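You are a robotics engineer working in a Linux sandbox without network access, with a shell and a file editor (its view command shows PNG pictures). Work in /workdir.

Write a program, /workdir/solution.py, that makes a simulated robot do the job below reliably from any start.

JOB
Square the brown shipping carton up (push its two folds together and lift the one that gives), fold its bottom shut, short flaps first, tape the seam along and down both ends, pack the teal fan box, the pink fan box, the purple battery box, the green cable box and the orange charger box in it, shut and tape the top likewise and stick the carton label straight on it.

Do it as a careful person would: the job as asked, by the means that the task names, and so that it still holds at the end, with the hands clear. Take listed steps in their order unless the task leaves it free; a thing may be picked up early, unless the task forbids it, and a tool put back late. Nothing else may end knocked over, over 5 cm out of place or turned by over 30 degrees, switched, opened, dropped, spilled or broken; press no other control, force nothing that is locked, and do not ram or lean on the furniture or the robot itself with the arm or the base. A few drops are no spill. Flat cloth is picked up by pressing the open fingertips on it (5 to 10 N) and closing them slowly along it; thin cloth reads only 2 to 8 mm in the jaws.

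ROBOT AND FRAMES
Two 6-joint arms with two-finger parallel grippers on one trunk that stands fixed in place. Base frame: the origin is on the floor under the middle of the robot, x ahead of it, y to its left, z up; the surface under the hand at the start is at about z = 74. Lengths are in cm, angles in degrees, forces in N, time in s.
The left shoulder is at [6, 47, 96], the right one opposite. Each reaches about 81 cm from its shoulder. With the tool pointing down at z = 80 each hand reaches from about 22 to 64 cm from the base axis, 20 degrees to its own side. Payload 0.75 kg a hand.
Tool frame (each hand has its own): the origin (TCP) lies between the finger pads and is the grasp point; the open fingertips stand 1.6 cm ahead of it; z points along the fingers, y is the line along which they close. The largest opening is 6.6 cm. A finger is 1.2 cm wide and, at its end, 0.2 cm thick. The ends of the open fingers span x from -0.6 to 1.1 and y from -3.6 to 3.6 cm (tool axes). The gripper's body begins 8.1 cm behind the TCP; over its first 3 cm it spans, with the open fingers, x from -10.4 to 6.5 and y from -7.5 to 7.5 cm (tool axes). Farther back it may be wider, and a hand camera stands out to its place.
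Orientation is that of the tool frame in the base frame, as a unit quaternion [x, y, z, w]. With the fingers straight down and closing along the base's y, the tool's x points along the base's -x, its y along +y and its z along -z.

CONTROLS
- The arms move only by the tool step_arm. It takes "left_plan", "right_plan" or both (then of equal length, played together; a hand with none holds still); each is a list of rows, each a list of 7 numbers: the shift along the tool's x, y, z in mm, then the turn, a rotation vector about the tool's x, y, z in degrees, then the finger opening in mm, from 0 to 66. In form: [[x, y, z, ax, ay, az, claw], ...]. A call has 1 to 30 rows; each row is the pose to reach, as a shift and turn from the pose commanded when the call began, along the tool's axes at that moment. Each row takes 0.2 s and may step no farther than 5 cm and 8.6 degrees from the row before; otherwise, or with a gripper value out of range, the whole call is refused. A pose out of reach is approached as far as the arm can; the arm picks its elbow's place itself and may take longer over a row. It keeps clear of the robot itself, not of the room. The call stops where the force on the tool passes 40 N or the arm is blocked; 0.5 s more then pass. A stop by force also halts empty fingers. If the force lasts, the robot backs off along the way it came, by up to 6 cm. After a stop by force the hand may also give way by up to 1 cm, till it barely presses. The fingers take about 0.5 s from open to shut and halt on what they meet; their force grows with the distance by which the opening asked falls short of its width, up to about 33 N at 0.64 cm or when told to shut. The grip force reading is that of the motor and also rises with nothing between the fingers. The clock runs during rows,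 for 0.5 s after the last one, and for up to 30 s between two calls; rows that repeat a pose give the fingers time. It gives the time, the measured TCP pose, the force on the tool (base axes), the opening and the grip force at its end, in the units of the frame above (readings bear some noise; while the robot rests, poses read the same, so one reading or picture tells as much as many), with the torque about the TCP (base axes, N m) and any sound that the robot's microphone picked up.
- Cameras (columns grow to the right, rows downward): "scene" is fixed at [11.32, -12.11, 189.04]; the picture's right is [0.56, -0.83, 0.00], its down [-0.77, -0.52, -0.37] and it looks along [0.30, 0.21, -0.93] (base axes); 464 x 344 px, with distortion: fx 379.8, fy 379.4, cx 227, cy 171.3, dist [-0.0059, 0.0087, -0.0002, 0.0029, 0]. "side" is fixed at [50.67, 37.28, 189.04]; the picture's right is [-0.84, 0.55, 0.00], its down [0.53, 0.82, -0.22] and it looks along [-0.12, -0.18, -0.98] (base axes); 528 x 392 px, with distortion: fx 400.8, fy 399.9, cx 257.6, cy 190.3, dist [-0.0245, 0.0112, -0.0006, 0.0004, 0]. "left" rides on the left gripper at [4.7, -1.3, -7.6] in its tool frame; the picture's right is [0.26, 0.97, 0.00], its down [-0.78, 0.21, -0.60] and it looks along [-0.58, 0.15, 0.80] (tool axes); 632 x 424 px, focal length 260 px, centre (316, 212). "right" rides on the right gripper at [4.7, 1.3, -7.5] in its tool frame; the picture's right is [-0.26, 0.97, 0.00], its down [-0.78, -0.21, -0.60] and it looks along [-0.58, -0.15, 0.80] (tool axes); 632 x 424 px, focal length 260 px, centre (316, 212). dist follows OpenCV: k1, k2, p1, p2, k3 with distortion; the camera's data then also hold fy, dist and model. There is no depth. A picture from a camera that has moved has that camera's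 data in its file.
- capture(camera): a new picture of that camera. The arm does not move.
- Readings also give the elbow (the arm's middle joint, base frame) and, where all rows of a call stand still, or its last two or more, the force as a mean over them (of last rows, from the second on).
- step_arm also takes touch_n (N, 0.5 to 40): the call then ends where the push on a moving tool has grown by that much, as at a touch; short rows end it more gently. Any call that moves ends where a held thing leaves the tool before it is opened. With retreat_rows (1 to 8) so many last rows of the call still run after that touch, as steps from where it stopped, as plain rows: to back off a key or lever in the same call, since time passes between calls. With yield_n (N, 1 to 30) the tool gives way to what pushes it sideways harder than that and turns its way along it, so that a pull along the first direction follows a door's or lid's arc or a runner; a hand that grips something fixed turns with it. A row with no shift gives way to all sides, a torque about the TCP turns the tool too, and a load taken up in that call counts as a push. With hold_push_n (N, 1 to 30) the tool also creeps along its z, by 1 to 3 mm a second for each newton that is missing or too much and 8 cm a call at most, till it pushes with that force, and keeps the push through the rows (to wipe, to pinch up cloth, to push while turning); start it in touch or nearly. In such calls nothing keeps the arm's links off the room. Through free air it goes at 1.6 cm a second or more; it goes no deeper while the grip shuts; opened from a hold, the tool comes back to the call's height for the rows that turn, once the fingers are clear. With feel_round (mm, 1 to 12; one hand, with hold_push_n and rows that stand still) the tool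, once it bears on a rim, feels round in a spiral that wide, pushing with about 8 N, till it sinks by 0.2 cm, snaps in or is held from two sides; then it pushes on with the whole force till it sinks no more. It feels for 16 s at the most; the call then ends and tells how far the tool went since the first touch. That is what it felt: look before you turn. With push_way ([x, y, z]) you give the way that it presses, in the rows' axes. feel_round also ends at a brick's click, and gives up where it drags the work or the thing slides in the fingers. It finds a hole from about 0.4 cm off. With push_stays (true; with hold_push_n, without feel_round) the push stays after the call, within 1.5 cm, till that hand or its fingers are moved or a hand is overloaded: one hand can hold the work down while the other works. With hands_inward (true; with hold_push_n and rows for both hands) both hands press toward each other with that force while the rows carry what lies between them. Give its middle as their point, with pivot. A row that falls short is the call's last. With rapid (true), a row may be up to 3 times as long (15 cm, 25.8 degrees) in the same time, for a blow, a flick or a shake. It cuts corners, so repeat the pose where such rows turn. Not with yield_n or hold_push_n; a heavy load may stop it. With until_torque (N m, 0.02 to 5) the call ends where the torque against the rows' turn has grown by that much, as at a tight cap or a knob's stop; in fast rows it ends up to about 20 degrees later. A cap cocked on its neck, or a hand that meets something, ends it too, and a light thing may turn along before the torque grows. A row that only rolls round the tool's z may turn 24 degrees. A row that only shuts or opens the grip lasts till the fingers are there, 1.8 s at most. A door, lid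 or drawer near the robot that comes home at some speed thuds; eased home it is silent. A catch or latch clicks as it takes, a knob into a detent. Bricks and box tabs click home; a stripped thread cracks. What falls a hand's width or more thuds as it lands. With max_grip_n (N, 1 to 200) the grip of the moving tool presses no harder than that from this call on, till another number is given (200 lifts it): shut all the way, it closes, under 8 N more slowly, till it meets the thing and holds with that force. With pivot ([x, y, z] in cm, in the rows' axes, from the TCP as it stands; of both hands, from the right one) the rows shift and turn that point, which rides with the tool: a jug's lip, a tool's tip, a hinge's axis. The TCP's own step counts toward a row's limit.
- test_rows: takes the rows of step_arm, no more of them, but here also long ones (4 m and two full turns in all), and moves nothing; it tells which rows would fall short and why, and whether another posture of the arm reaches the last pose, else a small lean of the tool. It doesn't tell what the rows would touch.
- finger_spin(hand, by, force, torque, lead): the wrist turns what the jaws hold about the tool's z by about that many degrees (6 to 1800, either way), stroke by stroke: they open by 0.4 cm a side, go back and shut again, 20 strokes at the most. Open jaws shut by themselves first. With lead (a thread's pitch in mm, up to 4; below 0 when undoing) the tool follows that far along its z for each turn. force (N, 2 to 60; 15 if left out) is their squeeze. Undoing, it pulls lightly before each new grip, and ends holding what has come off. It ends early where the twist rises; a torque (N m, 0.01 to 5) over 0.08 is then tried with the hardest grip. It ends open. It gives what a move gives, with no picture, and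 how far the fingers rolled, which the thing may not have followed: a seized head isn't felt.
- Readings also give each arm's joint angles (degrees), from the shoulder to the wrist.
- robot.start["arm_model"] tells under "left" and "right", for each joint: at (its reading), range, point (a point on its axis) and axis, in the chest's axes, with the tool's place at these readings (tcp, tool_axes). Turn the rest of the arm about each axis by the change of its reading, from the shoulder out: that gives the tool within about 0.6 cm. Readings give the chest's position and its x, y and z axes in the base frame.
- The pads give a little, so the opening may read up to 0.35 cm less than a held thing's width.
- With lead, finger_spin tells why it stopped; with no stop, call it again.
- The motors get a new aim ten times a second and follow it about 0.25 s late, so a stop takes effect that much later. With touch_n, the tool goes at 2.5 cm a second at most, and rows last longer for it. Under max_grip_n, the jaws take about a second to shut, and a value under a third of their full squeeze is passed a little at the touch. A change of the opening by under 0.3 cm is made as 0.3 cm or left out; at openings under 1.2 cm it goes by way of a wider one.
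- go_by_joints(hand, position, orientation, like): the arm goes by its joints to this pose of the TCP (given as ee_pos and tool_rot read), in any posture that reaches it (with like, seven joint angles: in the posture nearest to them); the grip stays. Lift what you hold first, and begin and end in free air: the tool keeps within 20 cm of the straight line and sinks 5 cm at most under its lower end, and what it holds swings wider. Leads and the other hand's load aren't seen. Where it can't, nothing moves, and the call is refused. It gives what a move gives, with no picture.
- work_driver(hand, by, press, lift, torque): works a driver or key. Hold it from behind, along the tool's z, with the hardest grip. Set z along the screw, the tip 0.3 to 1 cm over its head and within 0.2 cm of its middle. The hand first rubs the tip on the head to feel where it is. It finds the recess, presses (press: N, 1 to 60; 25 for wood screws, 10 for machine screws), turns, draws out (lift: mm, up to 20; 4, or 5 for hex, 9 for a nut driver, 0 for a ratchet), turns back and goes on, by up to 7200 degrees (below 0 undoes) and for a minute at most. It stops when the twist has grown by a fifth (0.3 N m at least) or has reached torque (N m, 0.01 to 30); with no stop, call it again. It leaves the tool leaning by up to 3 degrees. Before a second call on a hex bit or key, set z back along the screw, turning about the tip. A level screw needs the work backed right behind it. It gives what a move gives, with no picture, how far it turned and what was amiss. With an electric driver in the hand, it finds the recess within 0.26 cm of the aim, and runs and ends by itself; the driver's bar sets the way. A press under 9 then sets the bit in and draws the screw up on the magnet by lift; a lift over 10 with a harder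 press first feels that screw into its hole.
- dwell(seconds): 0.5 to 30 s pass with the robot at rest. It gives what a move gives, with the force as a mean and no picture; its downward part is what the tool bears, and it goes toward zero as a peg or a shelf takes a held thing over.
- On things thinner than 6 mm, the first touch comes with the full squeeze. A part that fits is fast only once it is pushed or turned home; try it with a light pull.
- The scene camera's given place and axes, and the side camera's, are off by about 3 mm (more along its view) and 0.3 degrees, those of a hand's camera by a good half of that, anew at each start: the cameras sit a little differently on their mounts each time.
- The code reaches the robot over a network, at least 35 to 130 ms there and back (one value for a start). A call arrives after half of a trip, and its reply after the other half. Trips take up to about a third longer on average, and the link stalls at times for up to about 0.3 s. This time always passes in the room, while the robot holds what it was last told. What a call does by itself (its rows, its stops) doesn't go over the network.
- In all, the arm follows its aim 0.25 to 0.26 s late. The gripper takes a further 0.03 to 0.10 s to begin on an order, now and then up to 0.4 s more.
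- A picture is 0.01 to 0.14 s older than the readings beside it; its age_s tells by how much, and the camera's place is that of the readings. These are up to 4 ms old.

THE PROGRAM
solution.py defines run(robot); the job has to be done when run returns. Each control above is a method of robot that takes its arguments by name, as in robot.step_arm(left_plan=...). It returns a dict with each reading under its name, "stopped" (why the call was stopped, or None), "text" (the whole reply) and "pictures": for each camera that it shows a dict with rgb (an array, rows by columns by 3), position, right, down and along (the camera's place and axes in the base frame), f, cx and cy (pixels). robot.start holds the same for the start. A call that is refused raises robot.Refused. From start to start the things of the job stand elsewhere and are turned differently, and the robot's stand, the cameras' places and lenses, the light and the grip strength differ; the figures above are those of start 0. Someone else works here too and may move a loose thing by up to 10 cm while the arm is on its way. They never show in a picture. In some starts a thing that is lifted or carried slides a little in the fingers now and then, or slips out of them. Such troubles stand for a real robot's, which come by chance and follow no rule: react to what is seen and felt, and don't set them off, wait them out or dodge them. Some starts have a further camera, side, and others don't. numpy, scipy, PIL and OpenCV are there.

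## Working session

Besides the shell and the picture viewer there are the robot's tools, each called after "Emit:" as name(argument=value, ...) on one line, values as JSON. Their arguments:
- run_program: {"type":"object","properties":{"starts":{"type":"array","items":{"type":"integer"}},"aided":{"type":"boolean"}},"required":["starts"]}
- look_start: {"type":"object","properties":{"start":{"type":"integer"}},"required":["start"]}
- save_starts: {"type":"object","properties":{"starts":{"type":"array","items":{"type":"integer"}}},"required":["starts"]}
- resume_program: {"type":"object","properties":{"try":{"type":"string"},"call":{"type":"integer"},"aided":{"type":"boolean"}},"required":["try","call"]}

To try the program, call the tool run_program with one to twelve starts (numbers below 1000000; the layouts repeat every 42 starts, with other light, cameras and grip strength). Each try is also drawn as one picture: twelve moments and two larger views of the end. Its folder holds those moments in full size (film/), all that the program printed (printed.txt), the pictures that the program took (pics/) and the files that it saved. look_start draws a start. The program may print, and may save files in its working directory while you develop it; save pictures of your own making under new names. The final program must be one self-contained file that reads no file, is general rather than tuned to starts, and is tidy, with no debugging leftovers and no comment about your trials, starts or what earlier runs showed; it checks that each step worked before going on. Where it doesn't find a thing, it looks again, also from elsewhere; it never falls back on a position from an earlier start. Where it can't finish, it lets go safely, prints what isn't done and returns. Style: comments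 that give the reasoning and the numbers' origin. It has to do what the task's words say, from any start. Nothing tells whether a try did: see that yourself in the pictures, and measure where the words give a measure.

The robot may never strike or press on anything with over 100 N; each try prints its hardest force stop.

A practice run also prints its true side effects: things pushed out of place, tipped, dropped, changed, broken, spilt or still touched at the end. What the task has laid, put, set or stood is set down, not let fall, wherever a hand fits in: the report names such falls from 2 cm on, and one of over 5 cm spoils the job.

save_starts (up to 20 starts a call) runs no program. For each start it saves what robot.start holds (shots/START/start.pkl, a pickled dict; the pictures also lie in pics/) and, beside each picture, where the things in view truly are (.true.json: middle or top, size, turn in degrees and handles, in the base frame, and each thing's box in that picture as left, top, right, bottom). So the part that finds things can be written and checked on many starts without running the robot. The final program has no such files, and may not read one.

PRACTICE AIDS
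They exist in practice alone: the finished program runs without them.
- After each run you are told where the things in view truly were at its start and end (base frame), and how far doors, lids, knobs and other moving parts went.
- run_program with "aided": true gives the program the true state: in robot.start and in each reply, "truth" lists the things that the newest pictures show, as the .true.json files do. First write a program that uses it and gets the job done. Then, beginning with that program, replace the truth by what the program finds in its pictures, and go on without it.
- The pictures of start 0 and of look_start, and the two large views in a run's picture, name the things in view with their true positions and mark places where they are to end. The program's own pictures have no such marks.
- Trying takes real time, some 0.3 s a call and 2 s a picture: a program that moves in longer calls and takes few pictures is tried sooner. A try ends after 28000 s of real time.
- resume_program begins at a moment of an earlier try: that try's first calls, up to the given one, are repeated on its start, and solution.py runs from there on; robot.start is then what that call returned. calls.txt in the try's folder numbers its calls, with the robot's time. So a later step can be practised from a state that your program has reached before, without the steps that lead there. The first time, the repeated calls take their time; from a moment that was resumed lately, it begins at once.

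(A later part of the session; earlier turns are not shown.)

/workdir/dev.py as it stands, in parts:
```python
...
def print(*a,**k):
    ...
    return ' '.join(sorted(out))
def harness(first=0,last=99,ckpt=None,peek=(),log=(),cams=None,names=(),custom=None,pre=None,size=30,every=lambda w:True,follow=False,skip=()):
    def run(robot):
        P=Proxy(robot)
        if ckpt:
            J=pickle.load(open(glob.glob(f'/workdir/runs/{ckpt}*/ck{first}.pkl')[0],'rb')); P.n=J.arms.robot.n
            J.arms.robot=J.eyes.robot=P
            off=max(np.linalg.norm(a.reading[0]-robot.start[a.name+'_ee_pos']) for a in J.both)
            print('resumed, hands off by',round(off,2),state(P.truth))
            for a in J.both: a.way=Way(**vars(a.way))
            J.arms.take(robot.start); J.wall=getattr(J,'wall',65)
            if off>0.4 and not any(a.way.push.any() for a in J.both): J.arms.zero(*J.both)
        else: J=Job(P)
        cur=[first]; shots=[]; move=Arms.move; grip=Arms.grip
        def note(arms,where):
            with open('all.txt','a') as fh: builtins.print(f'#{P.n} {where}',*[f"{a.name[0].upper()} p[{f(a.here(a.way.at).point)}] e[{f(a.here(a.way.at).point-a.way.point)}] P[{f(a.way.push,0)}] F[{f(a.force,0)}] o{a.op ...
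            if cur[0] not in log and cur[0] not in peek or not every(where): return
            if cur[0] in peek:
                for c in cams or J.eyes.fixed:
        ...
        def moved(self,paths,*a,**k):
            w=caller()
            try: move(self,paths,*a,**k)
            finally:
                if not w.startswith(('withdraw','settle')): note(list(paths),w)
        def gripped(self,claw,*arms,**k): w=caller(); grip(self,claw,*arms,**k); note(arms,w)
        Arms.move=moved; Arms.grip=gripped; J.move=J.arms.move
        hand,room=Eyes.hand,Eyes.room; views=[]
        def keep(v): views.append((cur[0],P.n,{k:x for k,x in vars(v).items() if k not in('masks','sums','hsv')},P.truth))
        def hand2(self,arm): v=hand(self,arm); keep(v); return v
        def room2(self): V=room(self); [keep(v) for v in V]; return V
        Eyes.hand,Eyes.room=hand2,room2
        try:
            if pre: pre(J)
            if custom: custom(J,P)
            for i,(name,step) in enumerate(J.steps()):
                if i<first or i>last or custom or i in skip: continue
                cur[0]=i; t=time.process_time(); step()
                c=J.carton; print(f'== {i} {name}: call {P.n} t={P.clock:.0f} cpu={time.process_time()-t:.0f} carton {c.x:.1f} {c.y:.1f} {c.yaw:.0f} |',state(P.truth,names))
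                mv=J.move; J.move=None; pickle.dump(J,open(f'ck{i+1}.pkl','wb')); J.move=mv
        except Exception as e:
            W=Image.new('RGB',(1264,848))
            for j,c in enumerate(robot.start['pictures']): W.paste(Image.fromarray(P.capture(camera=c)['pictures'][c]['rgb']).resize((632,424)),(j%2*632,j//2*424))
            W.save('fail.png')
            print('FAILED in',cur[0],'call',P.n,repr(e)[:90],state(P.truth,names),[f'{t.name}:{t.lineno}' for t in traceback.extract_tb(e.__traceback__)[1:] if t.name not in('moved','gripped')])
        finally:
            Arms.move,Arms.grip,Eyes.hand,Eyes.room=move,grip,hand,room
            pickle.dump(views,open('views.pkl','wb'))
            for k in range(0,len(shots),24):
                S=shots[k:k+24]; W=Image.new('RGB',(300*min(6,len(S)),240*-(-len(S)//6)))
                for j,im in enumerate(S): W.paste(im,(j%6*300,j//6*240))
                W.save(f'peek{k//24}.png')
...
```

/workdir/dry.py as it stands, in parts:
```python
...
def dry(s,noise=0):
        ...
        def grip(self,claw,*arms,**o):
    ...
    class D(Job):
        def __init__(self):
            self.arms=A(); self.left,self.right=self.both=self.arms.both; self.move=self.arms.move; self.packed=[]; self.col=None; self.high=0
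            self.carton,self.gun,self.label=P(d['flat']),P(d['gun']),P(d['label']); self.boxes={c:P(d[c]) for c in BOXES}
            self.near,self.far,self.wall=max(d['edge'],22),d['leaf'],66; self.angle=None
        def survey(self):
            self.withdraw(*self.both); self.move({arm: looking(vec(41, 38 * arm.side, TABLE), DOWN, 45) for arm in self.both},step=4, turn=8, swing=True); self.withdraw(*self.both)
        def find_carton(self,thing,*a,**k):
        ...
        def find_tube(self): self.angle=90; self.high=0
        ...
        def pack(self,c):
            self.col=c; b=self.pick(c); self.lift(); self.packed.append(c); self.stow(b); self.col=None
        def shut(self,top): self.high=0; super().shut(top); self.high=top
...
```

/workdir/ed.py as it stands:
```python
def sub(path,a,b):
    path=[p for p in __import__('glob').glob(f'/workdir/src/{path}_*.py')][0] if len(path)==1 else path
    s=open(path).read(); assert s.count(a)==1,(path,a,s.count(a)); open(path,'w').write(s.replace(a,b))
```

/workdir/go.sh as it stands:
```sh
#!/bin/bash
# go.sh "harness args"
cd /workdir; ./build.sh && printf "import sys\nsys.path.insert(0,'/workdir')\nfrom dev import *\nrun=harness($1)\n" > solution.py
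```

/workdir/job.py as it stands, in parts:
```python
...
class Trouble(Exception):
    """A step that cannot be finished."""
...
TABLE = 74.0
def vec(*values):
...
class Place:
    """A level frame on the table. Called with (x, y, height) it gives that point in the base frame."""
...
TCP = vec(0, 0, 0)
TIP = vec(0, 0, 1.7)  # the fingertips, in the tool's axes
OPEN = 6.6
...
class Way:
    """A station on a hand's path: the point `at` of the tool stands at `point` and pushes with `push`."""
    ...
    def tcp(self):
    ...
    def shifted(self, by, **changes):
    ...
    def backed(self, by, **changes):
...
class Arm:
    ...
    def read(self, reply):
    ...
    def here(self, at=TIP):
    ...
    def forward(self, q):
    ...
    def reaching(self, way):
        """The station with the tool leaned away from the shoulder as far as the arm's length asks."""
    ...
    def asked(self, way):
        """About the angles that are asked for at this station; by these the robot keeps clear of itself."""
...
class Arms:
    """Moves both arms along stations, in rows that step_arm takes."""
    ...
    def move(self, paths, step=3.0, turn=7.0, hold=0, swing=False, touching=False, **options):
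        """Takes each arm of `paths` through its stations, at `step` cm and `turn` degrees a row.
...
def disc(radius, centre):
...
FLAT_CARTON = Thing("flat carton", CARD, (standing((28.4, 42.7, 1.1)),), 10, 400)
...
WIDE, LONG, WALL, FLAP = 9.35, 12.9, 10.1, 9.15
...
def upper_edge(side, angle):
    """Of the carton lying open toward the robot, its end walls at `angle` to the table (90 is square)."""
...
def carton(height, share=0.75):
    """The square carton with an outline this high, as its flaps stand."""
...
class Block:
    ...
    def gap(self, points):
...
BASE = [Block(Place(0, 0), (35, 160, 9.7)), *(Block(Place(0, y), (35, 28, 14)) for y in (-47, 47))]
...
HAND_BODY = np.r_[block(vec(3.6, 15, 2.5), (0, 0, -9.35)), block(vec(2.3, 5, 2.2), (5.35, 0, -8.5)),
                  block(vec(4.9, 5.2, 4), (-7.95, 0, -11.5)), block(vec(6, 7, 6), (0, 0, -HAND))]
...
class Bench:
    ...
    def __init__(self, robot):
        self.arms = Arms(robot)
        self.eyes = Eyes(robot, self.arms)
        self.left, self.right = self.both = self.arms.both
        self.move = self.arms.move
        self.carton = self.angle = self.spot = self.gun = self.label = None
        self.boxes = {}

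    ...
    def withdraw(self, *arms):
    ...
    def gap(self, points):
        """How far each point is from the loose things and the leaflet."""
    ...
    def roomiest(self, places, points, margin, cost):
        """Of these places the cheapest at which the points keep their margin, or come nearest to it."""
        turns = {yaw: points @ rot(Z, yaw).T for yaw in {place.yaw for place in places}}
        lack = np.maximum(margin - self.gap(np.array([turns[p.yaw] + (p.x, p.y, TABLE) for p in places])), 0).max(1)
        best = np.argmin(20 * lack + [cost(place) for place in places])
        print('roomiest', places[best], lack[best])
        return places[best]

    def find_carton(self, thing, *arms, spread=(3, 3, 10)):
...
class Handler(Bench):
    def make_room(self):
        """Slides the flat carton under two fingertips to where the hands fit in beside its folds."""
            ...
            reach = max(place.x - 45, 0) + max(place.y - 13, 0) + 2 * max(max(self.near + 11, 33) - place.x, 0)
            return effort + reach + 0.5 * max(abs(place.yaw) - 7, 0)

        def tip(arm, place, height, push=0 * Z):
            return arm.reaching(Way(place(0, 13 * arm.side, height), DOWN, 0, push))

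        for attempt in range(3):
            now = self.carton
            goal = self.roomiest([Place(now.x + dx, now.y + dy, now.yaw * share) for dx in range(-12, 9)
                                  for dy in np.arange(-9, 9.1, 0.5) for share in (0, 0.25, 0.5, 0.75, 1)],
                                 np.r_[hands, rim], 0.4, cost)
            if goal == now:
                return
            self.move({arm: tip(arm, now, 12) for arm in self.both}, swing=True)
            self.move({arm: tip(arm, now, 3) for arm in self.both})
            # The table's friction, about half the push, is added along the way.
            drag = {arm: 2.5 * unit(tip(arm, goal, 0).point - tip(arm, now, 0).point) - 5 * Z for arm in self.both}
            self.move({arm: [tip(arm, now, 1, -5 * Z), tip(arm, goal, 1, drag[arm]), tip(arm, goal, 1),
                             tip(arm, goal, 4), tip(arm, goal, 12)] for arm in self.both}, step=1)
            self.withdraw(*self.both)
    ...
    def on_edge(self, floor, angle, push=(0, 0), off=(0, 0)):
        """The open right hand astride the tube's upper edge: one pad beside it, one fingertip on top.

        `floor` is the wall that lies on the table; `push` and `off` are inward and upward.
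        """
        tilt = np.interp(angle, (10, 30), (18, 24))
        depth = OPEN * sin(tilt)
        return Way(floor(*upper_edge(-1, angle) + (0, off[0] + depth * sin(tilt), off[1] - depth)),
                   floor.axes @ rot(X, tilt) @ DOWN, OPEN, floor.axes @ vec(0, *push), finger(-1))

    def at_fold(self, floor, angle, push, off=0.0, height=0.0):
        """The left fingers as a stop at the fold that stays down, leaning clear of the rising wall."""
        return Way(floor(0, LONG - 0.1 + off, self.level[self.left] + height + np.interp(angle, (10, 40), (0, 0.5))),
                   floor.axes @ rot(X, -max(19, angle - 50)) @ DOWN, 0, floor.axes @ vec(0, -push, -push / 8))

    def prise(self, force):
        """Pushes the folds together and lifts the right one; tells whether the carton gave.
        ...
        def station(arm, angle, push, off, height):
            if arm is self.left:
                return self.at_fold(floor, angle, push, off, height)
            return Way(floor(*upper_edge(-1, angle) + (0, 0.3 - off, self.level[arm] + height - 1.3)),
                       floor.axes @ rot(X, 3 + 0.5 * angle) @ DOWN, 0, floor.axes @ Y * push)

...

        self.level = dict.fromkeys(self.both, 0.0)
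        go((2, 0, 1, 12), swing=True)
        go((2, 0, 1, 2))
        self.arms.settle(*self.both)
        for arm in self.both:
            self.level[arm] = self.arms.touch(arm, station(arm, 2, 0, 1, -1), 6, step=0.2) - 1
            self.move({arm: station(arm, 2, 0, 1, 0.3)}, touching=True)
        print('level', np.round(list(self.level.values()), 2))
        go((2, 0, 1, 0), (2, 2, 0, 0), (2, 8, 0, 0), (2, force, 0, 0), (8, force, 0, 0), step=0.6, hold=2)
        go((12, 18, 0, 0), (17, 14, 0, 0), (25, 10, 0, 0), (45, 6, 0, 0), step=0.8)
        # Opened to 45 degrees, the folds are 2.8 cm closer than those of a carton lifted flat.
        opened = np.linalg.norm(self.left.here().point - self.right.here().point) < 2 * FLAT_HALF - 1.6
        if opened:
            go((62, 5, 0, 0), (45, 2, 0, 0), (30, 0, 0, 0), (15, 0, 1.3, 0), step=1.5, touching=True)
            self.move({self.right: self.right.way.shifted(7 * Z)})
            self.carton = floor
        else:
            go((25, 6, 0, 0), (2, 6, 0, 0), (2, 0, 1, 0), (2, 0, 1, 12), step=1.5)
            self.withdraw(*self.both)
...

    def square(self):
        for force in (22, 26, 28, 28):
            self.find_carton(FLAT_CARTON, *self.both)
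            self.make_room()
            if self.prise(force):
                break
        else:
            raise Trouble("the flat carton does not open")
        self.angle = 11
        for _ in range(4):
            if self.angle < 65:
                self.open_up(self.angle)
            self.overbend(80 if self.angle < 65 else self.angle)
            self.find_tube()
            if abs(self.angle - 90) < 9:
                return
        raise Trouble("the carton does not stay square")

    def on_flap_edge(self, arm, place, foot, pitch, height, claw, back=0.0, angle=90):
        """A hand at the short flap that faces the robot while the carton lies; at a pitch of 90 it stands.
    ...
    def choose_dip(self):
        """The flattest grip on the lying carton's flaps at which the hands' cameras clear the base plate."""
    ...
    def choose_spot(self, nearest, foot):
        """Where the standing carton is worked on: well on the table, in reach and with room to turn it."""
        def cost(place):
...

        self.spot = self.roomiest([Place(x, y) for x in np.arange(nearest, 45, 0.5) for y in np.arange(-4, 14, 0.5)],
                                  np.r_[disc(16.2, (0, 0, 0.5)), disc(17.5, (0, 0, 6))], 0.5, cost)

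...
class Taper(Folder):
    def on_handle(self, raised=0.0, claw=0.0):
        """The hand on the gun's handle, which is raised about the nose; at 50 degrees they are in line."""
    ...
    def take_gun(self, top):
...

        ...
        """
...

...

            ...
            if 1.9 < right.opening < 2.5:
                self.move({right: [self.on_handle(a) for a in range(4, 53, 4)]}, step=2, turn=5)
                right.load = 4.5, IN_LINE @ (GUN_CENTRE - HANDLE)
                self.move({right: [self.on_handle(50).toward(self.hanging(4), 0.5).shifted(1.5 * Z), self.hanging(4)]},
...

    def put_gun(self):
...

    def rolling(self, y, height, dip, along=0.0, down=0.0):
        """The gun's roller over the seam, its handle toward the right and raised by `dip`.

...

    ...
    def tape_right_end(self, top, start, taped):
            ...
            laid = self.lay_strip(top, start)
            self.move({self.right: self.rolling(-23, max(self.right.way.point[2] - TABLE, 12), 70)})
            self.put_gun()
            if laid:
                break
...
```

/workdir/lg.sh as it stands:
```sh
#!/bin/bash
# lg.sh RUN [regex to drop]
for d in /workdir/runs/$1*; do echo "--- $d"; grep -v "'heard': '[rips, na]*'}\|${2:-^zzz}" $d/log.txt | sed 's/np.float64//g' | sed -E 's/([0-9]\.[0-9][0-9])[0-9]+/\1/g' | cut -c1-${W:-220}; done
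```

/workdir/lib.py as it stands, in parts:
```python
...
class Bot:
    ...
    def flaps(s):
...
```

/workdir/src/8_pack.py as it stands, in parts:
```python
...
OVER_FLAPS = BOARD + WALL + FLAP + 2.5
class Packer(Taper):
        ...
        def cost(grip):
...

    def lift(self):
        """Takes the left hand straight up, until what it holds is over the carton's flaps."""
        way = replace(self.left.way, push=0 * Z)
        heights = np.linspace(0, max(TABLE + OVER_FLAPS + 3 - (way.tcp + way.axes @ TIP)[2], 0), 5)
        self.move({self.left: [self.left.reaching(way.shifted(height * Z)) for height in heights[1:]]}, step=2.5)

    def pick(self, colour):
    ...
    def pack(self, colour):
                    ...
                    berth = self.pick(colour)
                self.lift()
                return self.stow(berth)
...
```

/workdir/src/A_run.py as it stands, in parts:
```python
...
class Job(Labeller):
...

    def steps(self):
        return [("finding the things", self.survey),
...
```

```bash
cd /workdir && python3 - <<'EOF'
from ed import sub
sub('4','''        """Of these places the cheapest at which the points keep their margin, or come nearest to it."""''',
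'''        """The cost and the cheapest of these places, where the points keep their margin or come nearest to it."""''')
sub('4','''        best = np.argmin(20 * lack + [cost(place) for place in places])
        print('roomiest', places[best], lack[best])
        return places[best]
''','''        costs = 20 * lack + [cost(place) for place in places]
        return costs.min(), places[costs.argmin()]
''')
sub('5','''            goal = self.roomiest([Place(now.x + dx, now.y + dy, now.yaw * share) for dx in range(-12, 9)
                                  for dy in np.arange(-9, 9.1, 0.5) for share in (0, 0.25, 0.5, 0.75, 1)],
                                 np.r_[hands, rim], 0.4, cost)
''','''            places = [Place(now.x + dx, now.y + dy, now.yaw * share) for dx in range(-12, 9)
                      for dy in np.arange(-9, 9.1, 0.5) for share in (0, 0.25, 0.5, 0.75, 1)]
            # The hands may also take the folds a little off their middle.
            choices = {aside: self.roomiest(places, np.r_[hands + aside * X, rim], 0.6, cost) for aside in (0, -1.5, -3, 2)}
            self.aside = min(choices, key=lambda aside: choices[aside][0] + abs(aside))
            goal = choices[self.aside][1]
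            print('roomiest', np.round(list(vars(goal).values()), 1), self.aside, round(choices[self.aside][0], 1))
''')
sub('5','''upper_edge(-1, angle) + (0, off[0] + depth''','''upper_edge(-1, angle) + (self.aside, off[0] + depth''')
sub('5','''Way(floor(0, LONG - 0.1 + off, self.level''','''Way(floor(self.aside, LONG - 0.1 + off, self.level''')
sub('5','''(0, 0.3 - off, self.level[arm]''','''(self.aside, 0.3 - off, self.level[arm]''')
sub('5','''        self.spot = self.roomiest([Place(x, y) for x in np.arange(nearest, 45, 0.5) for y in np.arange(-4, 14, 0.5)],
                                  np.r_[disc(16.2, (0, 0, 0.5)), disc(17.5, (0, 0, 6))], 0.5, cost)''',
'''        places = [Place(x, y) for x in np.arange(nearest, 45, 0.5) for y in np.arange(-4, 14, 0.5)]
        _, self.spot = self.roomiest(places, np.r_[disc(16.2, (0, 0, 0.5)), disc(17.5, (0, 0, 6))], 0.5, cost)''')
sub('5','''        print('level', np.round(list(self.level.values()), 2))
''','''        print('level', np.round(list(self.level.values()), 2))
        if max(self.level.values()) > 0.8:
            raise Trouble("a hand finds no room beside the flat carton")
''')
sub('5','''    def square(self):
        for force in (22, 26, 28, 28):
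            self.find_carton(FLAT_CARTON, *self.both)
            self.make_room()
            if self.prise(force):
                break
        else:
            raise Trouble("the flat carton does not open")
        self.angle = 11
        for _ in range(4):
''','''    def open_flat(self):
        for force in (22, 26, 28):
            self.find_carton(FLAT_CARTON, *self.both)
            self.make_room()
            if self.prise(force):
                self.angle = 11
                return
        raise Trouble("the flat carton does not open")

    def square(self):
        if self.angle is None:
            self.open_flat()
        else:
            self.find_tube()
        for _ in range(4):
''')
sub('7','''                self.move({right: [self.on_handle(a) for a in range(4, 53, 4)]}, step=2, turn=5)
''','''                self.move({right: [self.on_handle(a) for a in range(4, 53, 4)]}, step=2, turn=5)
''')
sub('A','''    def steps(self):''','''    def let_go(self):
        """Sets down what the hands hold and takes them back out of the way, as far as the arms allow."""
        def back_off(arm):
            way = arm.here(TCP)
            self.arms.grip(max(arm.way.claw, min(arm.opening + 0.6, OPEN)), arm)
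            self.move({arm: way.backed(2).shifted(Z)}, step=1, touching=True)
            self.lift(arm)

        actions = [self.return_gun, *(lambda arm=arm: back_off(arm) for arm in self.both), lambda: self.withdraw(*self.both)]
        for action in actions:
            try:
                action()
            except (Trouble, self.arms.robot.Refused) as trouble:
                print(f"While letting go, {trouble}.")

    def attempt(self, name, step):
        """Each step begins with a look at how things stand, so it can be begun anew."""
        for _ in range(3):
            try:
                step()
                return True
            except (Trouble, self.arms.robot.Refused) as trouble:
                print(f"While {name}, {trouble}.")
                self.let_go()
        return False

    def steps(self):''')
open('src/A_run.py','a').write('''

def run(robot):
    job = Job(robot)
    steps = job.steps()
    while steps and job.attempt(*steps[0]):
        del steps[0]
    print("Not done: " + "; ".join(name for name, _ in steps) + "." if steps else "The carton is packed and labelled.")
''')
sub('8','''    def lift(self):
        """Takes the left hand straight up, until what it holds is over the carton's flaps."""
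        way = replace(self.left.way, push=0 * Z)
        heights = np.linspace(0, max(TABLE + OVER_FLAPS + 3 - (way.tcp + way.axes @ TIP)[2], 0), 5)
        self.move({self.left: [self.left.reaching(way.shifted(height * Z)) for height in heights[1:]]}, step=2.5)
''','''    def lift(self, arm):
        """Takes the hand straight up, until what it holds is over the carton's flaps."""
        way = replace(arm.way, push=0 * Z)
        heights = np.linspace(0, max(TABLE + OVER_FLAPS + 3 - (way.tcp + way.axes @ TIP)[2], 0), 5)
        self.move({arm: [arm.reaching(way.shifted(height * Z)) for height in heights[1:]]}, step=2.5)
''')
s=open('src/8_pack.py').read().replace('self.lift()','self.lift(self.left)'); open('src/8_pack.py','w').write(s)
sub('7','''    def rolling(self,''','''    def return_gun(self):
        """From wherever the hand is with it: up and off the carton first."""
        right = self.right
        if right.load and right.opening > 1:
            if right.way.point[1] > self.carton.y - LONG - 8:
                self.move({right: replace(right.way.shifted(vec(0, -2, 4)), push=0 * Z)})
            self.move({right: self.rolling(-23, max(right.way.point[2] - TABLE, 12), 70)})
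            self.put_gun()
        right.load = None

    def rolling(self,''')
sub('7','''            self.move({self.right: self.rolling(-23, max(self.right.way.point[2] - TABLE, 12), 70)})
            self.put_gun()
''','''            self.return_gun()
''')
sub('4','self.carton = self.angle = self.spot = self.gun = self.label = None','self.carton = self.angle = self.spot = self.gun = self.label = None\n        self.twist = 0.0')
s=open('dev.py').read()
s=s.replace("cur[0]=i; t=time.process_time(); step()\n","""cur[0]=i; t=time.process_time()
                def watched():
                    try: step()
                    except (Trouble,robot.Refused) as e: failed(e); raise
                if not (J.attempt(name,watched) if retry else watched() or 1): print('GAVE UP'); break
""")
s=s.replace("skip=()):","skip=(),retry=True):")
a=s.index("            W=Image.new('RGB',(1264,848))"); b=s.index("        finally:\n            Arms.move,Arms.grip")
body=s[a:b]; s=s[:a]+"            failed(e)\n"+s[b:]
body=body.replace("W.save('fail.png')","W.save(f'fail{P.n}.png')")
s=s.replace("        try:\n            if pre: pre(J)","        def failed(e):\n"+body+"        try:\n            if pre: pre(J)")
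open('dev.py','w').write(s)
s=open('dry.py').read().replace('self.lift();','self.lift(self.left);').replace("self.angle=None\n","self.angle=None; self.twist=0\n"); open('dry.py','w').write(s)
EOF
./go.sh "0,18,names=('label',)"; N=2 python3 dry.py 4 | cut -c1-200
```

```text
4
   ['34,4/5', '38,4/5']
base l pick:1556 1 4:-0.8
base l pick:1558 1 4:-1.6
base l lift:1541<pack:93 1 4:-1.6
base-asked l pick:1556 1 4:-1.3
base-asked l pick:1558 1 4:-2.1
base-asked l lift:1541<pack:93 1 4:-1.7
gun-lefthand r aim_gun:87 1 4:-0.3
gun-lefthand r lay_strip:1414 1 4:0.1
gun-lefthand r lay_strip:1415 1 4:-0.2
```

Emit:
run_program(starts=[4,17,28], aided=true)

```text
start 4: the program ran to its end; ended at 416 s after 246 calls; force stops 0; side effects: none; picture: runs/119_start4/film.png
truly, at the start (base frame, cm): brown shipping carton middle [34.0, 14.0, 74.2], turned -90.0 degrees; teal fan box middle [43.0, 33.5, 77.3], turned 0.0 degrees; brown shipping carton inside top [29.5, 14.0, 83.3], turned -90.0 degrees; pink fan box middle [48.8, 48.7, 77.3], turned 158.0 degrees; purple battery box middle [31.7, 55.0, 75.2], turned -158.0 degrees; green cable box middle [22.7, 35.8, 75.2], turned 164.0 degrees; orange charger box middle [22.9, 45.2, 75.7], turned -108.0 degrees; carton label middle [44.5, -39.0, 81.5], turned -90.0 degrees; brown shipping carton back wall middle [34.0, -4.0, 75.2], turned to 178.0 degrees (shut 90.0, open 0.0); brown shipping carton back top flap middle [43.6, -4.0, 75.2], turned to 0.0 degrees (shut 90.0, open 0.0); brown shipping carton right wall middle [34.0, -7.5, 74.5], turned to 2.0 degrees (shut 90.0, open 0.0); brown shipping carton back bottom flap middle [24.4, -4.0, 75.2], turned to 0.0 degrees (shut 90.0, open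 0.0); brown shipping carton front top flap middle [43.6, 14.0, 74.2], turned to 0.0 degrees (shut 90.0, open 0.0); brown shipping carton left wall middle [34.0, 17.5, 74.9], turned to 2.0 degrees (shut 90.0, open 0.0); brown shipping carton front bottom flap middle [24.4, 14.0, 74.2], turned to 0.0 degrees (shut 90.0, open 0.0); brown shipping carton left top flap middle [43.2, 17.5, 74.9], turned to 0.0 degrees (shut 90.0, open 0.0)
truly, at the end (base frame, cm): brown shipping carton middle [55.3, -2.9, 74.2], turned 88.0 degrees; teal fan box middle [43.0, 33.5, 77.3], turned 0.0 degrees; brown shipping carton inside top [59.8, -3.1, 83.3], turned 88.0 degrees; pink fan box middle [48.8, 48.7, 77.3], turned 158.0 degrees; purple battery box middle [31.7, 55.0, 75.2], turned -158.0 degrees; green cable box middle [22.7, 35.8, 75.2], turned 164.0 degrees; orange charger box middle [22.9, 45.2, 75.7], turned -108.0 degrees; carton label middle [44.5, -39.0, 81.5], turned -90.0 degrees; brown shipping carton back top flap middle [45.7, -2.0, 92.5], turned to 0.5 degrees (shut 90.0, open 0.0); brown shipping carton left top flap middle [45.7, -15.4, 83.4], turned to -5.0 degrees (shut 90.0, open 0.0); red tape gun middle [35.4, -26.0, 76.9], turned 10.0 degrees; brown shipping carton right top flap middle [46.5, 10.4, 83.3], turned to -0.7 degrees (shut 90.0, open 0.0); brown shipping carton back wall middle [55.3, -2.3, 92.5], turned to 92.1 degrees (shut 90.0, open 0.0); brown shipping carton left wall middle [54.9, -15.3, 83.4], turned to 87.9 degrees (shut 90.0, open 0.0); label feeder middle [47.1, -39.0, 77.7], turned -90.0 degrees; brown shipping carton left bottom flap middle [59.7, -10.9, 83.2], turned to 89.8 degrees (shut 90.0, open 0.0)
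truly, parts that move: brown shipping carton back wall turns from 90 (shut) to 0 (open) degrees: 178 at the start, 45 to 178 on the way, 92.1 at the end; brown shipping carton back top flap turns from 90 (shut) to 0 (open) degrees: 0 at the start, -1.3 to 4 on the way, 0.5 at the end; brown shipping carton right wall turns from 90 (shut) to 0 (open) degrees: 2 at the start, 2 to 135 on the way, 87.9 at the end; brown shipping carton back bottom flap turns from 90 (shut) to 0 (open) degrees: 0 at the start, -1.4 to 90.3 on the way, 90 at the end; brown shipping carton front top flap turns from 90 (shut) to 0 (open) degrees: 0 at the start, 0 to 2.3 on the way, 1 at the end; brown shipping carton left wall turns from 90 (shut) to 0 (open) degrees: 2 at the start, 2 to 135 on the way, 87.9 at the end; brown shipping carton front bottom flap turns from 90 (shut) to 0 (open) degrees: 0 at the start, 0 to 90.3 on the way, 90.2 at the end; brown shipping carton left top flap turns from 90 (shut) to 0 (open) degrees: 0 at the start, -6.4 to 0.2 on the way, -5 at the end

start 17: the program ran to its end; ended at 423 s after 255 calls; force stops 0; side effects: none; picture: runs/119_start17/film.png
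truly, at the start (base frame, cm): brown shipping carton middle [36.2, 12.0, 74.2], turned -94.0 degrees; teal fan box middle [48.9, 31.9, 77.3], turned -179.0 degrees; brown shipping carton inside top [31.7, 12.4, 83.3], turned -94.0 degrees; pink fan box middle [51.9, 47.7, 77.3], turned -61.0 degrees; purple battery box middle [27.9, 32.0, 75.2], turned 135.0 degrees; green cable box middle [25.9, 43.4, 75.2], turned -89.0 degrees; orange charger box middle [37.4, 48.0, 75.7], turned -45.0 degrees; carton label middle [58.7, -40.3, 81.5], turned -97.0 degrees; brown shipping carton back bottom flap middle [25.3, -5.2, 75.2], turned to 0.0 degrees (shut 90.0, open 0.0); brown shipping carton back wall middle [34.9, -5.9, 75.2], turned to 178.0 degrees (shut 90.0, open 0.0); brown shipping carton right bottom flap middle [25.4, -8.8, 74.5], turned to -0.0 degrees (shut 90.0, open 0.0); brown shipping carton front bottom flap middle [26.5, 12.7, 74.2], turned to 0.0 degrees (shut 90.0, open 0.0); brown shipping carton left bottom flap middle [27.2, 16.2, 74.9], turned to 0.0 degrees (shut 90.0, open 0.0); brown shipping carton left wall middle [36.4, 15.5, 74.9], turned to 2.0 degrees (shut 90.0, open 0.0); brown shipping carton back top flap middle [44.5, -6.6, 75.2], turned to 0.0 degrees (shut 90.0, open 0.0); brown shipping carton front top flap middle [45.8, 11.3, 74.2], turned to 0.0 degrees (shut 90.0, open 0.0)
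truly, at the end (base frame, cm): brown shipping carton middle [57.1, -4.1, 74.2], turned 69.0 degrees; teal fan box middle [49.5, 31.9, 77.3], turned -178.0 degrees; brown shipping carton inside top [61.3, -5.7, 83.3], turned 69.0 degrees; pink fan box middle [51.9, 47.7, 77.3], turned -61.0 degrees; purple battery box middle [27.9, 32.0, 75.2], turned 135.0 degrees; green cable box middle [25.9, 43.4, 75.2], turned -89.0 degrees; orange charger box middle [37.4, 48.0, 75.7], turned -45.0 degrees; carton label middle [58.7, -40.3, 81.5], turned -97.0 degrees; brown shipping carton left top flap middle [43.8, -12.9, 83.4], turned to -8.4 degrees (shut 90.0, open 0.0); brown shipping carton back top flap middle [48.4, 0.0, 92.8], turned to -2.8 degrees (shut 90.0, open 0.0); brown shipping carton left wall middle [52.6, -15.6, 83.4], turned to 88.0 degrees (shut 90.0, open 0.0); brown shipping carton back wall middle [57.4, -3.5, 92.5], turned to 92.0 degrees (shut 90.0, open 0.0); brown shipping carton right top flap middle [53.3, 11.3, 83.3], turned to 0.3 degrees (shut 90.0, open 0.0); brown shipping carton left bottom flap middle [58.7, -13.1, 83.2], turned to 89.8 degrees (shut 90.0, open 0.0); red tape gun middle [49.6, -27.2, 76.9], turned -1.0 degrees; brown shipping carton back bottom flap middle [62.1, -5.4, 88.0], turned to 90.0 degrees (shut 90.0, open 0.0)
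truly, parts that move: brown shipping carton back bottom flap turns from 90 (shut) to 0 (open) degrees: 0 at the start, -1.7 to 90.3 on the way, 90 at the end; brown shipping carton back wall turns from 90 (shut) to 0 (open) degrees: 178 at the start, 45 to 178 on the way, 92 at the end; brown shipping carton right bottom flap turns from 90 (shut) to 0 (open) degrees: -0 at the start, -0.6 to 110.4 on the way, 89.9 at the end; brown shipping carton front bottom flap turns from 90 (shut) to 0 (open) degrees: 0 at the start, 0 to 90.5 on the way, 90.2 at the end; brown shipping carton left bottom flap turns from 90 (shut) to 0 (open) degrees: 0 at the start, -1.3 to 109.8 on the way, 89.8 at the end; brown shipping carton left wall turns from 90 (shut) to 0 (open) degrees: 2 at the start, 2 to 135 on the way, 88 at the end; brown shipping carton back top flap turns from 90 (shut) to 0 (open) degrees: 0 at the start, -2.8 to 2.2 on the way, -2.8 at the end; brown shipping carton front top flap turns from 90 (shut) to 0 (open) degrees: 0 at the start, 0 to 1.7 on the way, 0.8 at the end

start 28: the program ran to its end; ended at 428 s after 255 calls; force stops 0; side effects: none; picture: runs/119_start28/film.png
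truly, at the start (base frame, cm): brown shipping carton middle [37.5, 15.8, 74.2], turned -68.0 degrees; teal fan box middle [56.9, 26.0, 77.3], turned -88.0 degrees; brown shipping carton inside top [33.4, 14.2, 83.3], turned -68.0 degrees; pink fan box middle [40.6, 53.0, 77.3], turned -87.0 degrees; purple battery box middle [31.4, 59.1, 75.2], turned -110.0 degrees; green cable box middle [51.5, 56.3, 75.2], turned -64.0 degrees; orange charger box middle [38.7, 39.0, 75.7], turned 169.0 degrees; carton label middle [40.3, -40.8, 81.5], turned -55.0 degrees; brown shipping carton back bottom flap middle [35.2, -4.4, 75.2], turned to 0.0 degrees (shut 90.0, open 0.0); brown shipping carton front bottom flap middle [28.6, 12.3, 74.2], turned to 0.0 degrees (shut 90.0, open 0.0); brown shipping carton right bottom flap middle [36.9, -7.6, 74.5], turned to -0.0 degrees (shut 90.0, open 0.0); brown shipping carton left bottom flap middle [27.6, 15.7, 74.9], turned to 0.0 degrees (shut 90.0, open 0.0); brown shipping carton back wall middle [44.2, -0.9, 75.2], turned to 178.0 degrees (shut 90.0, open 0.0); brown shipping carton left wall middle [36.2, 19.1, 74.9], turned to 2.0 degrees (shut 90.0, open 0.0); brown shipping carton back top flap middle [53.1, 2.7, 75.2], turned to 0.0 degrees (shut 90.0, open 0.0); brown shipping carton front top flap middle [46.5, 19.4, 74.2], turned to 0.0 degrees (shut 90.0, open 0.0)
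truly, at the end (base frame, cm): brown shipping carton middle [58.2, -2.6, 74.2], turned 83.0 degrees; teal fan box middle [56.9, 26.0, 77.3], turned -88.0 degrees; brown shipping carton inside top [62.6, -3.2, 83.3], turned 83.0 degrees; pink fan box middle [40.6, 53.0, 77.3], turned -87.0 degrees; purple battery box middle [31.4, 59.1, 75.2], turned -110.0 degrees; green cable box middle [51.5, 56.3, 75.2], turned -64.0 degrees; orange charger box middle [38.7, 39.0, 75.7], turned 169.0 degrees; carton label middle [40.3, -40.8, 81.5], turned -55.0 degrees; brown shipping carton back top flap middle [48.7, -0.8, 92.6], turned to -0.2 degrees (shut 90.0, open 0.0); brown shipping carton left top flap middle [47.4, -14.2, 83.4], turned to -6.1 degrees (shut 90.0, open 0.0); red tape gun middle [43.0, -21.2, 76.9], turned -1.0 degrees; brown shipping carton right top flap middle [50.6, 11.5, 83.3], turned to -0.6 degrees (shut 90.0, open 0.0); brown shipping carton left wall middle [56.6, -14.9, 83.4], turned to 88.0 degrees (shut 90.0, open 0.0); brown shipping carton back wall middle [58.2, -2.0, 92.5], turned to 92.0 degrees (shut 90.0, open 0.0); label feeder middle [42.4, -39.3, 77.7], turned -55.0 degrees; brown shipping carton left bottom flap middle [61.8, -10.9, 83.2], turned to 89.9 degrees (shut 90.0, open 0.0)
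truly, parts that move: brown shipping carton back bottom flap turns from 90 (shut) to 0 (open) degrees: 0 at the start, -1.1 to 90.3 on the way, 90.1 at the end; brown shipping carton front bottom flap turns from 90 (shut) to 0 (open) degrees: 0 at the start, 0 to 90.3 on the way, 90.2 at the end; brown shipping carton right bottom flap turns from 90 (shut) to 0 (open) degrees: -0 at the start, -1.6 to 110.7 on the way, 89.9 at the end; brown shipping carton left bottom flap turns from 90 (shut) to 0 (open) degrees: 0 at the start, -0.7 to 110 on the way, 89.9 at the end; brown shipping carton back wall turns from 90 (shut) to 0 (open) degrees: 178 at the start, 45 to 178 on the way, 92 at the end; brown shipping carton left wall turns from 90 (shut) to 0 (open) degrees: 2 at the start, 2 to 135 on the way, 88 at the end; brown shipping carton back top flap turns from 90 (shut) to 0 (open) degrees: 0 at the start, -1.3 to 1.5 on the way, -0.2 at the end; brown shipping carton front top flap turns from 90 (shut) to 0 (open) degrees: 0 at the start, 0 to 1 on the way, 0.8 at the end
```

```bash
cd /workdir; W=250 ./lg.sh 119 "^approach\|^strip" | sed -E 's/carton\[[^ ]* [^ ]* [^ ]*//; s/label\[[^ ]* [^ ]* [^ ]*//; s/b[bflr]f90 //g' | cut -c1-210; ls runs/119_start4/
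```

```text
--- /workdir/runs/119_start17
== 0 finding the things: call 26 t=33 cpu=4 carton 35.6 3.3 -3 | C[36.2 12.0 74.2]-94/0 bw178  lw2 rw2
roomiest [35.6  3.3 -3.1] 0 0.0
   ! 36 {'stopped in row 13 (left hand)': 'the force on the tool changed by as much as was asked; the c'} [('37.1 26.1 75.3', '-2 0 5'), ('34.4 -19.7 77.5', '1 1 -0')]
   ! 38 {'stopped in row 10 (right hand)': 'the force on the tool changed by as much as was asked; the c'} [('37.1 26.0 76.1', '-2 -1 -0'), ('34.3 -19.6 75.6', '-1 0 3')]
level [0.1 0. ]
tube [36.   3.9 -2.9 90.4]
== 1 squaring the carton: call 60 t=98 cpu=2 carton 36.0 3.9 -3 | C[36.3 3.4 74.2]-93/0 
== 2 standing it bottom up: call 73 t=120 cpu=0 carton 34.1 4.2 -1 | C[25.4 4.3 88.1]-91/90 bbf-1  lbf-1
== 3 folding the bottom shut: call 86 t=158 cpu=0 carton 34.1 4.2 -1 | C[25.0 4.3 88.1]-87/90 
aim [-4.   0.2 -0.1  0.4]
aim [-1.2  0.5 -0.1  0.6]
aim [ 0.   0.6 -0.1  0.6]
   ! 119 {'stopped in row 13 (right hand)': 'the force on the tool changed by as much as was asked; the c'} [('34.3 12.1 94.8', '0 1 4'), ('40.6 -28.9 76.7', '-2 -1 4')]
== 4 taping the bottom to one end: call 127 t=216 cpu=1 carton 34.1 4.6 3 | C[25.2 4.3 88.1]-87/90 
== 5 turning the carton round: call 154 t=251 cpu=1 carton 36.6 4.1 2 | C[46.1 3.7 88.1]91/90 
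aim [-3.6  0.5 -0.1  0.2]
aim [-0.3  0.6 -0.1  0.2]
   ! 187 {'stopped in row 12 (right hand)': 'the force on the tool changed by as much as was asked; the c'} [('36.2 16.0 94.5', '0 -0 1'), ('41.2 -28.8 77.0', '1 1 5')]
== 6 taping the bottom to the other end: call 195 t=315 cpu=1 carton 36.8 4.0 2 | C[46.3 3.8 88.1]91/90 
== 7 laying the carton over: call 208 t=336 cpu=1 carton 35.3 2.8 13 | C[35.7 2.2 74.2]102/0 
FAILED in 8 call 216 Trouble("the fingers missed the carton's flaps") btf-1  ftf1 ltf-4 ['stand_upright:1184', 'stand_up:1135']
While standing it upright, the fingers missed the carton's flaps.
FAILED in 8 call 231 Trouble('the right hand does not reach [45. -9. 91.]') btf-1  ftf1 ltf-1 rtf5 ['stand_upright:1184', 'stand_up:1136', 'go:1127', 'move:296', 'joints:216']
While standing it upright, the right hand does not reach [45. -9. 91.].
FAILED in 8 call 248 Trouble("the fingers missed the carton's flaps") C[57.1 -4.1 74.2]69/0 btf-3  ftf1 ltf-8 ['stand_upright:1184', 'stand_up:1135']
While standing it upright, the fingers missed the carton's flaps.
GAVE UP
--- /workdir/runs/119_start28
== 0 finding the things: call 26 t=33 cpu=4 carton 40.2 7.2 23 | C[37.5 15.8 74.2]-68/0   lw2
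roomiest [38.2  8.7  0. ] 0 5.2
roomiest [38.4  8.8 -0.1] 0 4.4
   ! 41 {'stopped in row 13 (left hand)': 'the force on the tool changed by as much as was asked; the c'} [('39.1 32.2 75.5', '0 -1 4'), ('38.9 -14.0 78.0', '0 0 0')]
   ! 43 {'stopped in row 15 (right hand)': 'the force on the tool changed by as much as was asked; the c'} [('39.4 32.0 76.3', '1 -0 -0'), ('39.1 -13.6 75.8', '-2 -1 0')]
level [-0.1 -0.2]
tube [39.3  3.5  0.2 90.2]
== 1 squaring the carton: call 65 t=110 cpu=3 carton 39.3 3.5 0 | C[40.2 3.4 74.2]-90/0 
== 2 standing it bottom up: call 78 t=132 cpu=0 carton 33.8 4.4 -1 | C[25.7 4.6 88.1]-91/90 bbf-1  lbf1 rbf-2
== 3 folding the bottom shut: call 91 t=170 cpu=0 carton 33.8 4.4 -1 | C[25.2 4.4 88.1]-86/90 
aim [-3.6  0.4  0.   0.3]
aim [-0.3  0.4  0.   0.7]
   ! 123 {'stopped in row 13 (right hand)': 'the force on the tool changed by as much as was asked; the c'} [('34.6 12.4 95.3', '0 1 4'), ('34.3 -21.3 77.0', '0 1 1')]
== 4 taping the bottom to one end: call 131 t=228 cpu=1 carton 33.6 4.7 4 | C[25.4 4.4 88.1]-86/90 
== 5 turning the carton round: call 158 t=265 cpu=1 carton 34.7 3.7 1 | C[44.9 3.6 88.1]91/90 
aim [-2.5  0.6  0.3  0.3]
aim [0.3 0.5 0.3 0.3]
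   ! 189 {'stopped in row 13 (right hand)': 'the force on the tool changed by as much as was asked; the c'} [('35.0 16.2 94.9', '0 -0 2'), ('34.3 -21.3 77.2', '-0 0 2')]
== 6 taping the bottom to the other end: call 197 t=326 cpu=1 carton 34.7 3.7 1 | C[44.9 3.6 88.1]91/90 
== 7 laying the carton over: call 210 t=347 cpu=0 carton 40.1 4.4 1 | C[41.0 4.1 74.2]91/0  
FAILED in 8 call 218 Trouble('the right hand does not reach [45. -9. 91.]') btf-1  ftf1 ltf4 rtf2 ['stand_upright:1184', 'stand_up:1136', 'go:1127', 'move:296', 'joints:216']
While standing it upright, the right hand does not reach [45. -9. 91.].
FAILED in 8 call 233 Trouble("the fingers missed the carton's flaps") C[58.2 -2.6 74.2]83/0  ftf1 ltf-6 rtf-1 ['stand_upright:1184', 'stand_up:1135']
While standing it upright, the fingers missed the carton's flaps.
FAILED in 8 call 248 Trouble("the fingers missed the carton's flaps") C[58.2 -2.6 74.2]83/0  ftf1 ltf-6 rtf-1 ['stand_upright:1184', 'stand_up:1135']
While standing it upright, the fingers missed the carton's flaps.
GAVE UP
--- /workdir/runs/119_start4
== 0 finding the things: call 26 t=33 cpu=4 carton 34.0 4.9 1 | C[34.0 14.0 74.2]-90/0 bw178  lw2 rw2
roomiest [34.   4.9  0.8] -3 0.0
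   ! 34 {'stopped in row 12 (left hand)': 'the force on the tool changed by as much as was asked; the c'} [('30.6 27.9 75.6', '-3 3 10'), ('31.2 -17.7 77.6', '-1 -0 -0')]
   ! 36 {'stopped in row 11 (right hand)': 'the force on the tool changed by as much as was asked; the c'} [('31.2 27.6 76.1', '-2 2 -0'), ('31.2 -18.2 75.6', '0 0 1')]
level [-0.1 -0.1]
tube [34.9  3.3  1.4 91.1]
== 1 squaring the carton: call 58 t=96 cpu=2 carton 34.9 3.3 1 | C[35.0 3.2 74.2]-89/0 
== 2 standing it bottom up: call 71 t=119 cpu=0 carton 33.9 3.9 -0 | C[24.8 4.0 88.1]-90/90 bbf-1 
== 3 folding the bottom shut: call 84 t=157 cpu=0 carton 33.9 3.9 -0 | C[24.3 4.0 88.1]-84/90 
aim [0.1 0.4 0.  0.6]
   ! 110 {'stopped in row 13 (right hand)': 'the force on the tool changed by as much as was asked; the c'} [('34.4 12.0 95.3', '-2 2 3'), ('27.2 -29.4 76.8', '2 0 -0')]
== 4 taping the bottom to one end: call 118 t=210 cpu=1 carton 33.6 4.6 5 | C[24.5 3.9 88.1]-85/90 
== 5 turning the carton round: call 145 t=246 cpu=1 carton 38.5 4.0 1 | C[47.7 3.8 88.1]91/90 
aim [-3.   0.5  0.1  0.2]
aim [-0.2  0.5  0.1  0.2]
   ! 179 {'stopped in row 13 (right hand)': 'the force on the tool changed by as much as was asked; the c'} [('38.6 16.2 95.2', '0 -0 3'), ('27.4 -29.4 76.5', '1 0 3')]
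== 6 taping the bottom to the other end: call 187 t=311 cpu=1 carton 38.5 4.0 1 | C[47.8 3.8 88.1]91/90 
== 7 laying the carton over: call 200 t=333 cpu=0 carton 40.0 4.4 3 | C[40.1 4.1 74.2]95/0  
FAILED in 8 call 208 Trouble("the fingers missed the carton's flaps")  ftf1 ltf-3 rtf1 ['stand_upright:1184', 'stand_up:1135']
While standing it upright, the fingers missed the carton's flaps.
FAILED in 8 call 223 Trouble('the right hand does not reach [45. -9. 91.]') btf-1  ftf1 rtf3 ['stand_upright:1184', 'stand_up:1136', 'go:1127', 'move:296', 'joints:216']
While standing it upright, the right hand does not reach [45. -9. 91.].
FAILED in 8 call 239 Trouble("the fingers missed the carton's flaps") C[55.3 -2.9 74.2]88/0  ftf1 ltf-5 rtf-1 ['stand_upright:1184', 'stand_up:1135']
While standing it upright, the fingers missed the carton's flaps.
GAVE UP
all.txt
calls.txt
ck1.pkl
ck2.pkl
ck3.pkl
ck4.pkl
ck5.pkl
ck6.pkl
ck7.pkl
ck8.pkl
fail208.png
fail223.png
fail239.png
film
film.png
log.txt
pics
printed.txt
solution.py
views.pkl
```

```bash
cd /workdir && for s in 4 17 28; do grep -A7 "#20[0-9]\|#21[0-9]" runs/119_start$s/all.txt | grep -B2 -A1 stand_up | head -4 | cut -c1-250; echo; done; python3 - <<'EOF'
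import pickle,dev
from job import *
J=pickle.load(open('runs/119_start28/ck8.pkl','rb'))
print(J.spot,J.carton,J.dip); J.choose_dip(); print(J.dip)
for a in J.both:
    w=J.on_flap_edge(a,J.carton,0,0,-0.3,0,0,90); t,R=a.forward(a.asked(w)); b=t+HAND_BODY@R.T
    print(a.sag.round(1),a.offset.round(1),t.round(1),w.tcp.round(1),[(round(k.gap(b).min(),1),b[k.gap(b).argmin()].round(1)) for k in BASE])
EOF
```

```text
#202 go:1127 L p[23.5 13.9 91.7] e[1.8 -2.1 1.4] P[0 0 0] F[-0 -1 2] o5.00 s[-2.1 -0.8 -3.3 1.7 3.1 0.7] R p[23.5 -9.4 90.3] e[0.3 -0.0 0.0] P[0 0 0] F[-1 0 1] o4.97 s[-0.3 -0.0 0.2 0.0 -0.2 -0.1]
#203 go:1127 L p[28.6 14.5 91.8] e[0.9 -1.9 1.5] P[0 0 0] F[0 3 2] o5.00 s[-3.3 -1.4 -4.2 0.5 3.3 -0.5] R p[29.1 -9.1 90.2] e[-0.1 -0.1 -0.1] P[0 0 0] F[-0 -3 2] o4.97 s[-0.2 -0.0 0.2 0.4 -0.2 -0.3]
#204 stand_up:1133 L p[28.6 14.4 91.8] e[0.9 -2.0 1.6] P[0 0 0] F[-0 3 2] o0.00 s[-3.3 -1.4 -4.2 0.5 3.3 -0.5] R p[29.2 -9.1 90.3] e[-0.0 -0.0 0.0] P[0 0 0] F[-1 -2 3] o0.24 s[-0.2 -0.0 0.2 0.4 -0.2 -0.3]
#209 back_off:1721 L p[28.6 14.4 91.8] e[0.9 -2.0 1.5] P[0 0 0] F[-0 3 2] o0.59 s[-3.3 -1.4 -4.2 0.5 3.3 -0.5]

#210 go:1127 L p[17.2 9.0 92.0] e[1.9 -2.3 1.8] P[0 0 0] F[-0 -1 1] o4.97 s[-1.7 -0.7 -1.8 1.7 2.4 0.1] R p[21.1 -13.7 90.4] e[0.1 -0.2 0.1] P[0 0 0] F[0 0 1] o4.97 s[0.1 -0.2 0.3 0.2 0.1 -0.6]
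#211 go:1127 L p[22.6 10.8 92.3] e[1.5 -1.8 2.0] P[0 0 0] F[-1 -1 2] o4.97 s[-2.7 -1.1 -2.3 0.5 2.7 1.1] R p[26.7 -12.2 90.0] e[-0.1 0.0 -0.3] P[0 0 0] F[1 -2 2] o4.97 s[0.3 0.2 0.0 0.7 0.1 -0.6]
#212 stand_up:1133 L p[22.6 10.8 92.2] e[1.5 -1.8 2.0] P[0 0 0] F[0 -0 0] o0.00 s[-2.7 -1.1 -2.3 0.5 2.7 1.1] R p[26.9 -12.1 90.0] e[0.0 0.1 -0.3] P[0 0 0] F[0 -2 2] o0.27 s[0.3 0.2 0.0 0.7 0.1 -0.6]
#217 back_off:1721 L p[22.6 10.9 92.2] e[1.5 -1.7 1.9] P[0 0 0] F[-1 -1 1] o0.59 s[-2.7 -1.1 -2.3 0.5 2.7 1.1]

#212 go:1127 L p[23.6 15.2 91.9] e[1.4 -1.6 1.6] P[0 0 0] F[-0 -2 2] o4.96 s[-1.4 -2.3 -1.8 1.2 2.9 0.9] R p[22.8 -8.5 90.2] e[0.0 0.2 -0.1] P[0 0 0] F[-0 1 1] o4.96 s[-0.2 0.4 -0.3 0.3 0.1 -0.5]
#213 go:1127 L p[28.6 15.6 91.2] e[0.3 -1.3 1.0] P[0 0 0] F[-1 4 3] o4.96 s[-1.6 -2.5 -1.9 -0.0 2.9 -0.0] R p[28.7 -8.6 90.2] e[-0.0 -0.0 -0.1] P[0 0 0] F[0 -3 2] o4.96 s[-0.2 0.3 -0.1 0.3 -0.1 -0.5]
#214 stand_up:1133 L p[29.1 15.9 91.3] e[0.9 -0.9 1.1] P[0 0 0] F[0 6 2] o0.31 s[-1.6 -2.5 -1.9 -0.0 2.9 -0.0] R p[29.0 -8.8 90.2] e[0.2 -0.2 -0.1] P[0 0 0] F[-1 -4 2] o0.31 s[-0.2 0.3 -0.1 0.3 -0.1 -0.5]
#214 go:1127 L p[29.1 15.9 91.3] e[-14.3 -0.9 -3.4] P[0 0 0] F[0 6 2] o0.31 s[-1.6 -2.5 -1.9 -0.0 2.9 -0.0] R p[29.0 -8.8 90.2] e[-14.5 -0.2 -4.5] P[0 0 0] F[-1 -4 2] o0.31 s[-0.2 0.3 -0.1 0.3 -0.1 -0.5]
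```

```bash
cd /workdir && grep "#19[89]\|#20[0-2]\|#19[0-7] " runs/119_start4/all.txt | cut -c1-135; python3 - <<'EOF'
import pickle,dev
from job import *
J=pickle.load(open('runs/119_start4/ck8.pkl','rb'))
print(J.left.angles,J.left.aim,J.left.offset,J.left.sag)
J=pickle.load(open('runs/119_start4/ck7.pkl','rb'))
print(J.left.angles,J.left.aim,J.left.sag)
EOF
```

```text
#190 go:1168 L p[32.8 16.1 87.8] e[-0.3 -0.7 0.6] P[0 -10 0] F[-0 12 -4] o6.59 s[1.5 -2.8 -3.1 4.8 1.4 0.7] R p[34.2 -9.5 87.1] e[0.4 -
#191 go:1168 L p[32.8 16.2 90.3] e[-0.4 -0.6 0.1] P[0 -10 0] F[4 10 -5] o6.59 s[1.5 -2.8 -3.1 4.8 1.4 0.7] R p[34.2 -9.4 89.8] e[0.4 -0
#192 go:1168 L p[37.6 16.2 91.2] e[-0.9 -0.7 -0.1] P[0 -10 0] F[-3 10 0] o6.59 s[1.5 -2.8 -3.1 4.8 1.4 0.7] R p[38.4 -8.8 91.5] e[-0.1 
#193 go:1168 L p[38.2 16.0 89.5] e[-0.3 -0.9 1.6] P[0 -10 0] F[-3 9 17] o6.56 s[1.5 -2.8 -3.1 4.8 1.4 0.7] R p[39.3 -9.4 88.7] e[0.8 -0
#194 go:1168 L p[38.0 18.9 89.2] e[-0.5 -1.0 0.9] P[0 0 0] F[3 0 2] o6.59 s[2.7 -3.0 -3.3 5.5 2.5 1.0] R p[38.5 -12.1 88.0] e[0.0 -0.2 
#195 go:1168 L p[38.8 23.9 101.5] e[0.3 1.0 -1.9] P[0 0 0] F[-0 -0 -3] o6.59 s[1.5 -1.8 -2.1 5.3 2.3 -0.2] R p[38.7 -15.1 103.3] e[0.2 
#201 go:1127 L p[23.3 13.8 100.3] e[1.5 -2.3 2.1] P[0 0 0] F[-1 -1 2] o5.00 s[-0.9 -1.8 -2.1 2.9 2.3 -0.1] R p[22.7 -9.1 98.4] e[-0.5 0
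#202 go:1127 L p[23.5 13.9 91.7] e[1.8 -2.1 1.4] P[0 0 0] F[-0 -1 2] o5.00 s[-2.1 -0.8 -3.3 1.7 3.1 0.7] R p[23.5 -9.4 90.3] e[0.3 -0.0
```

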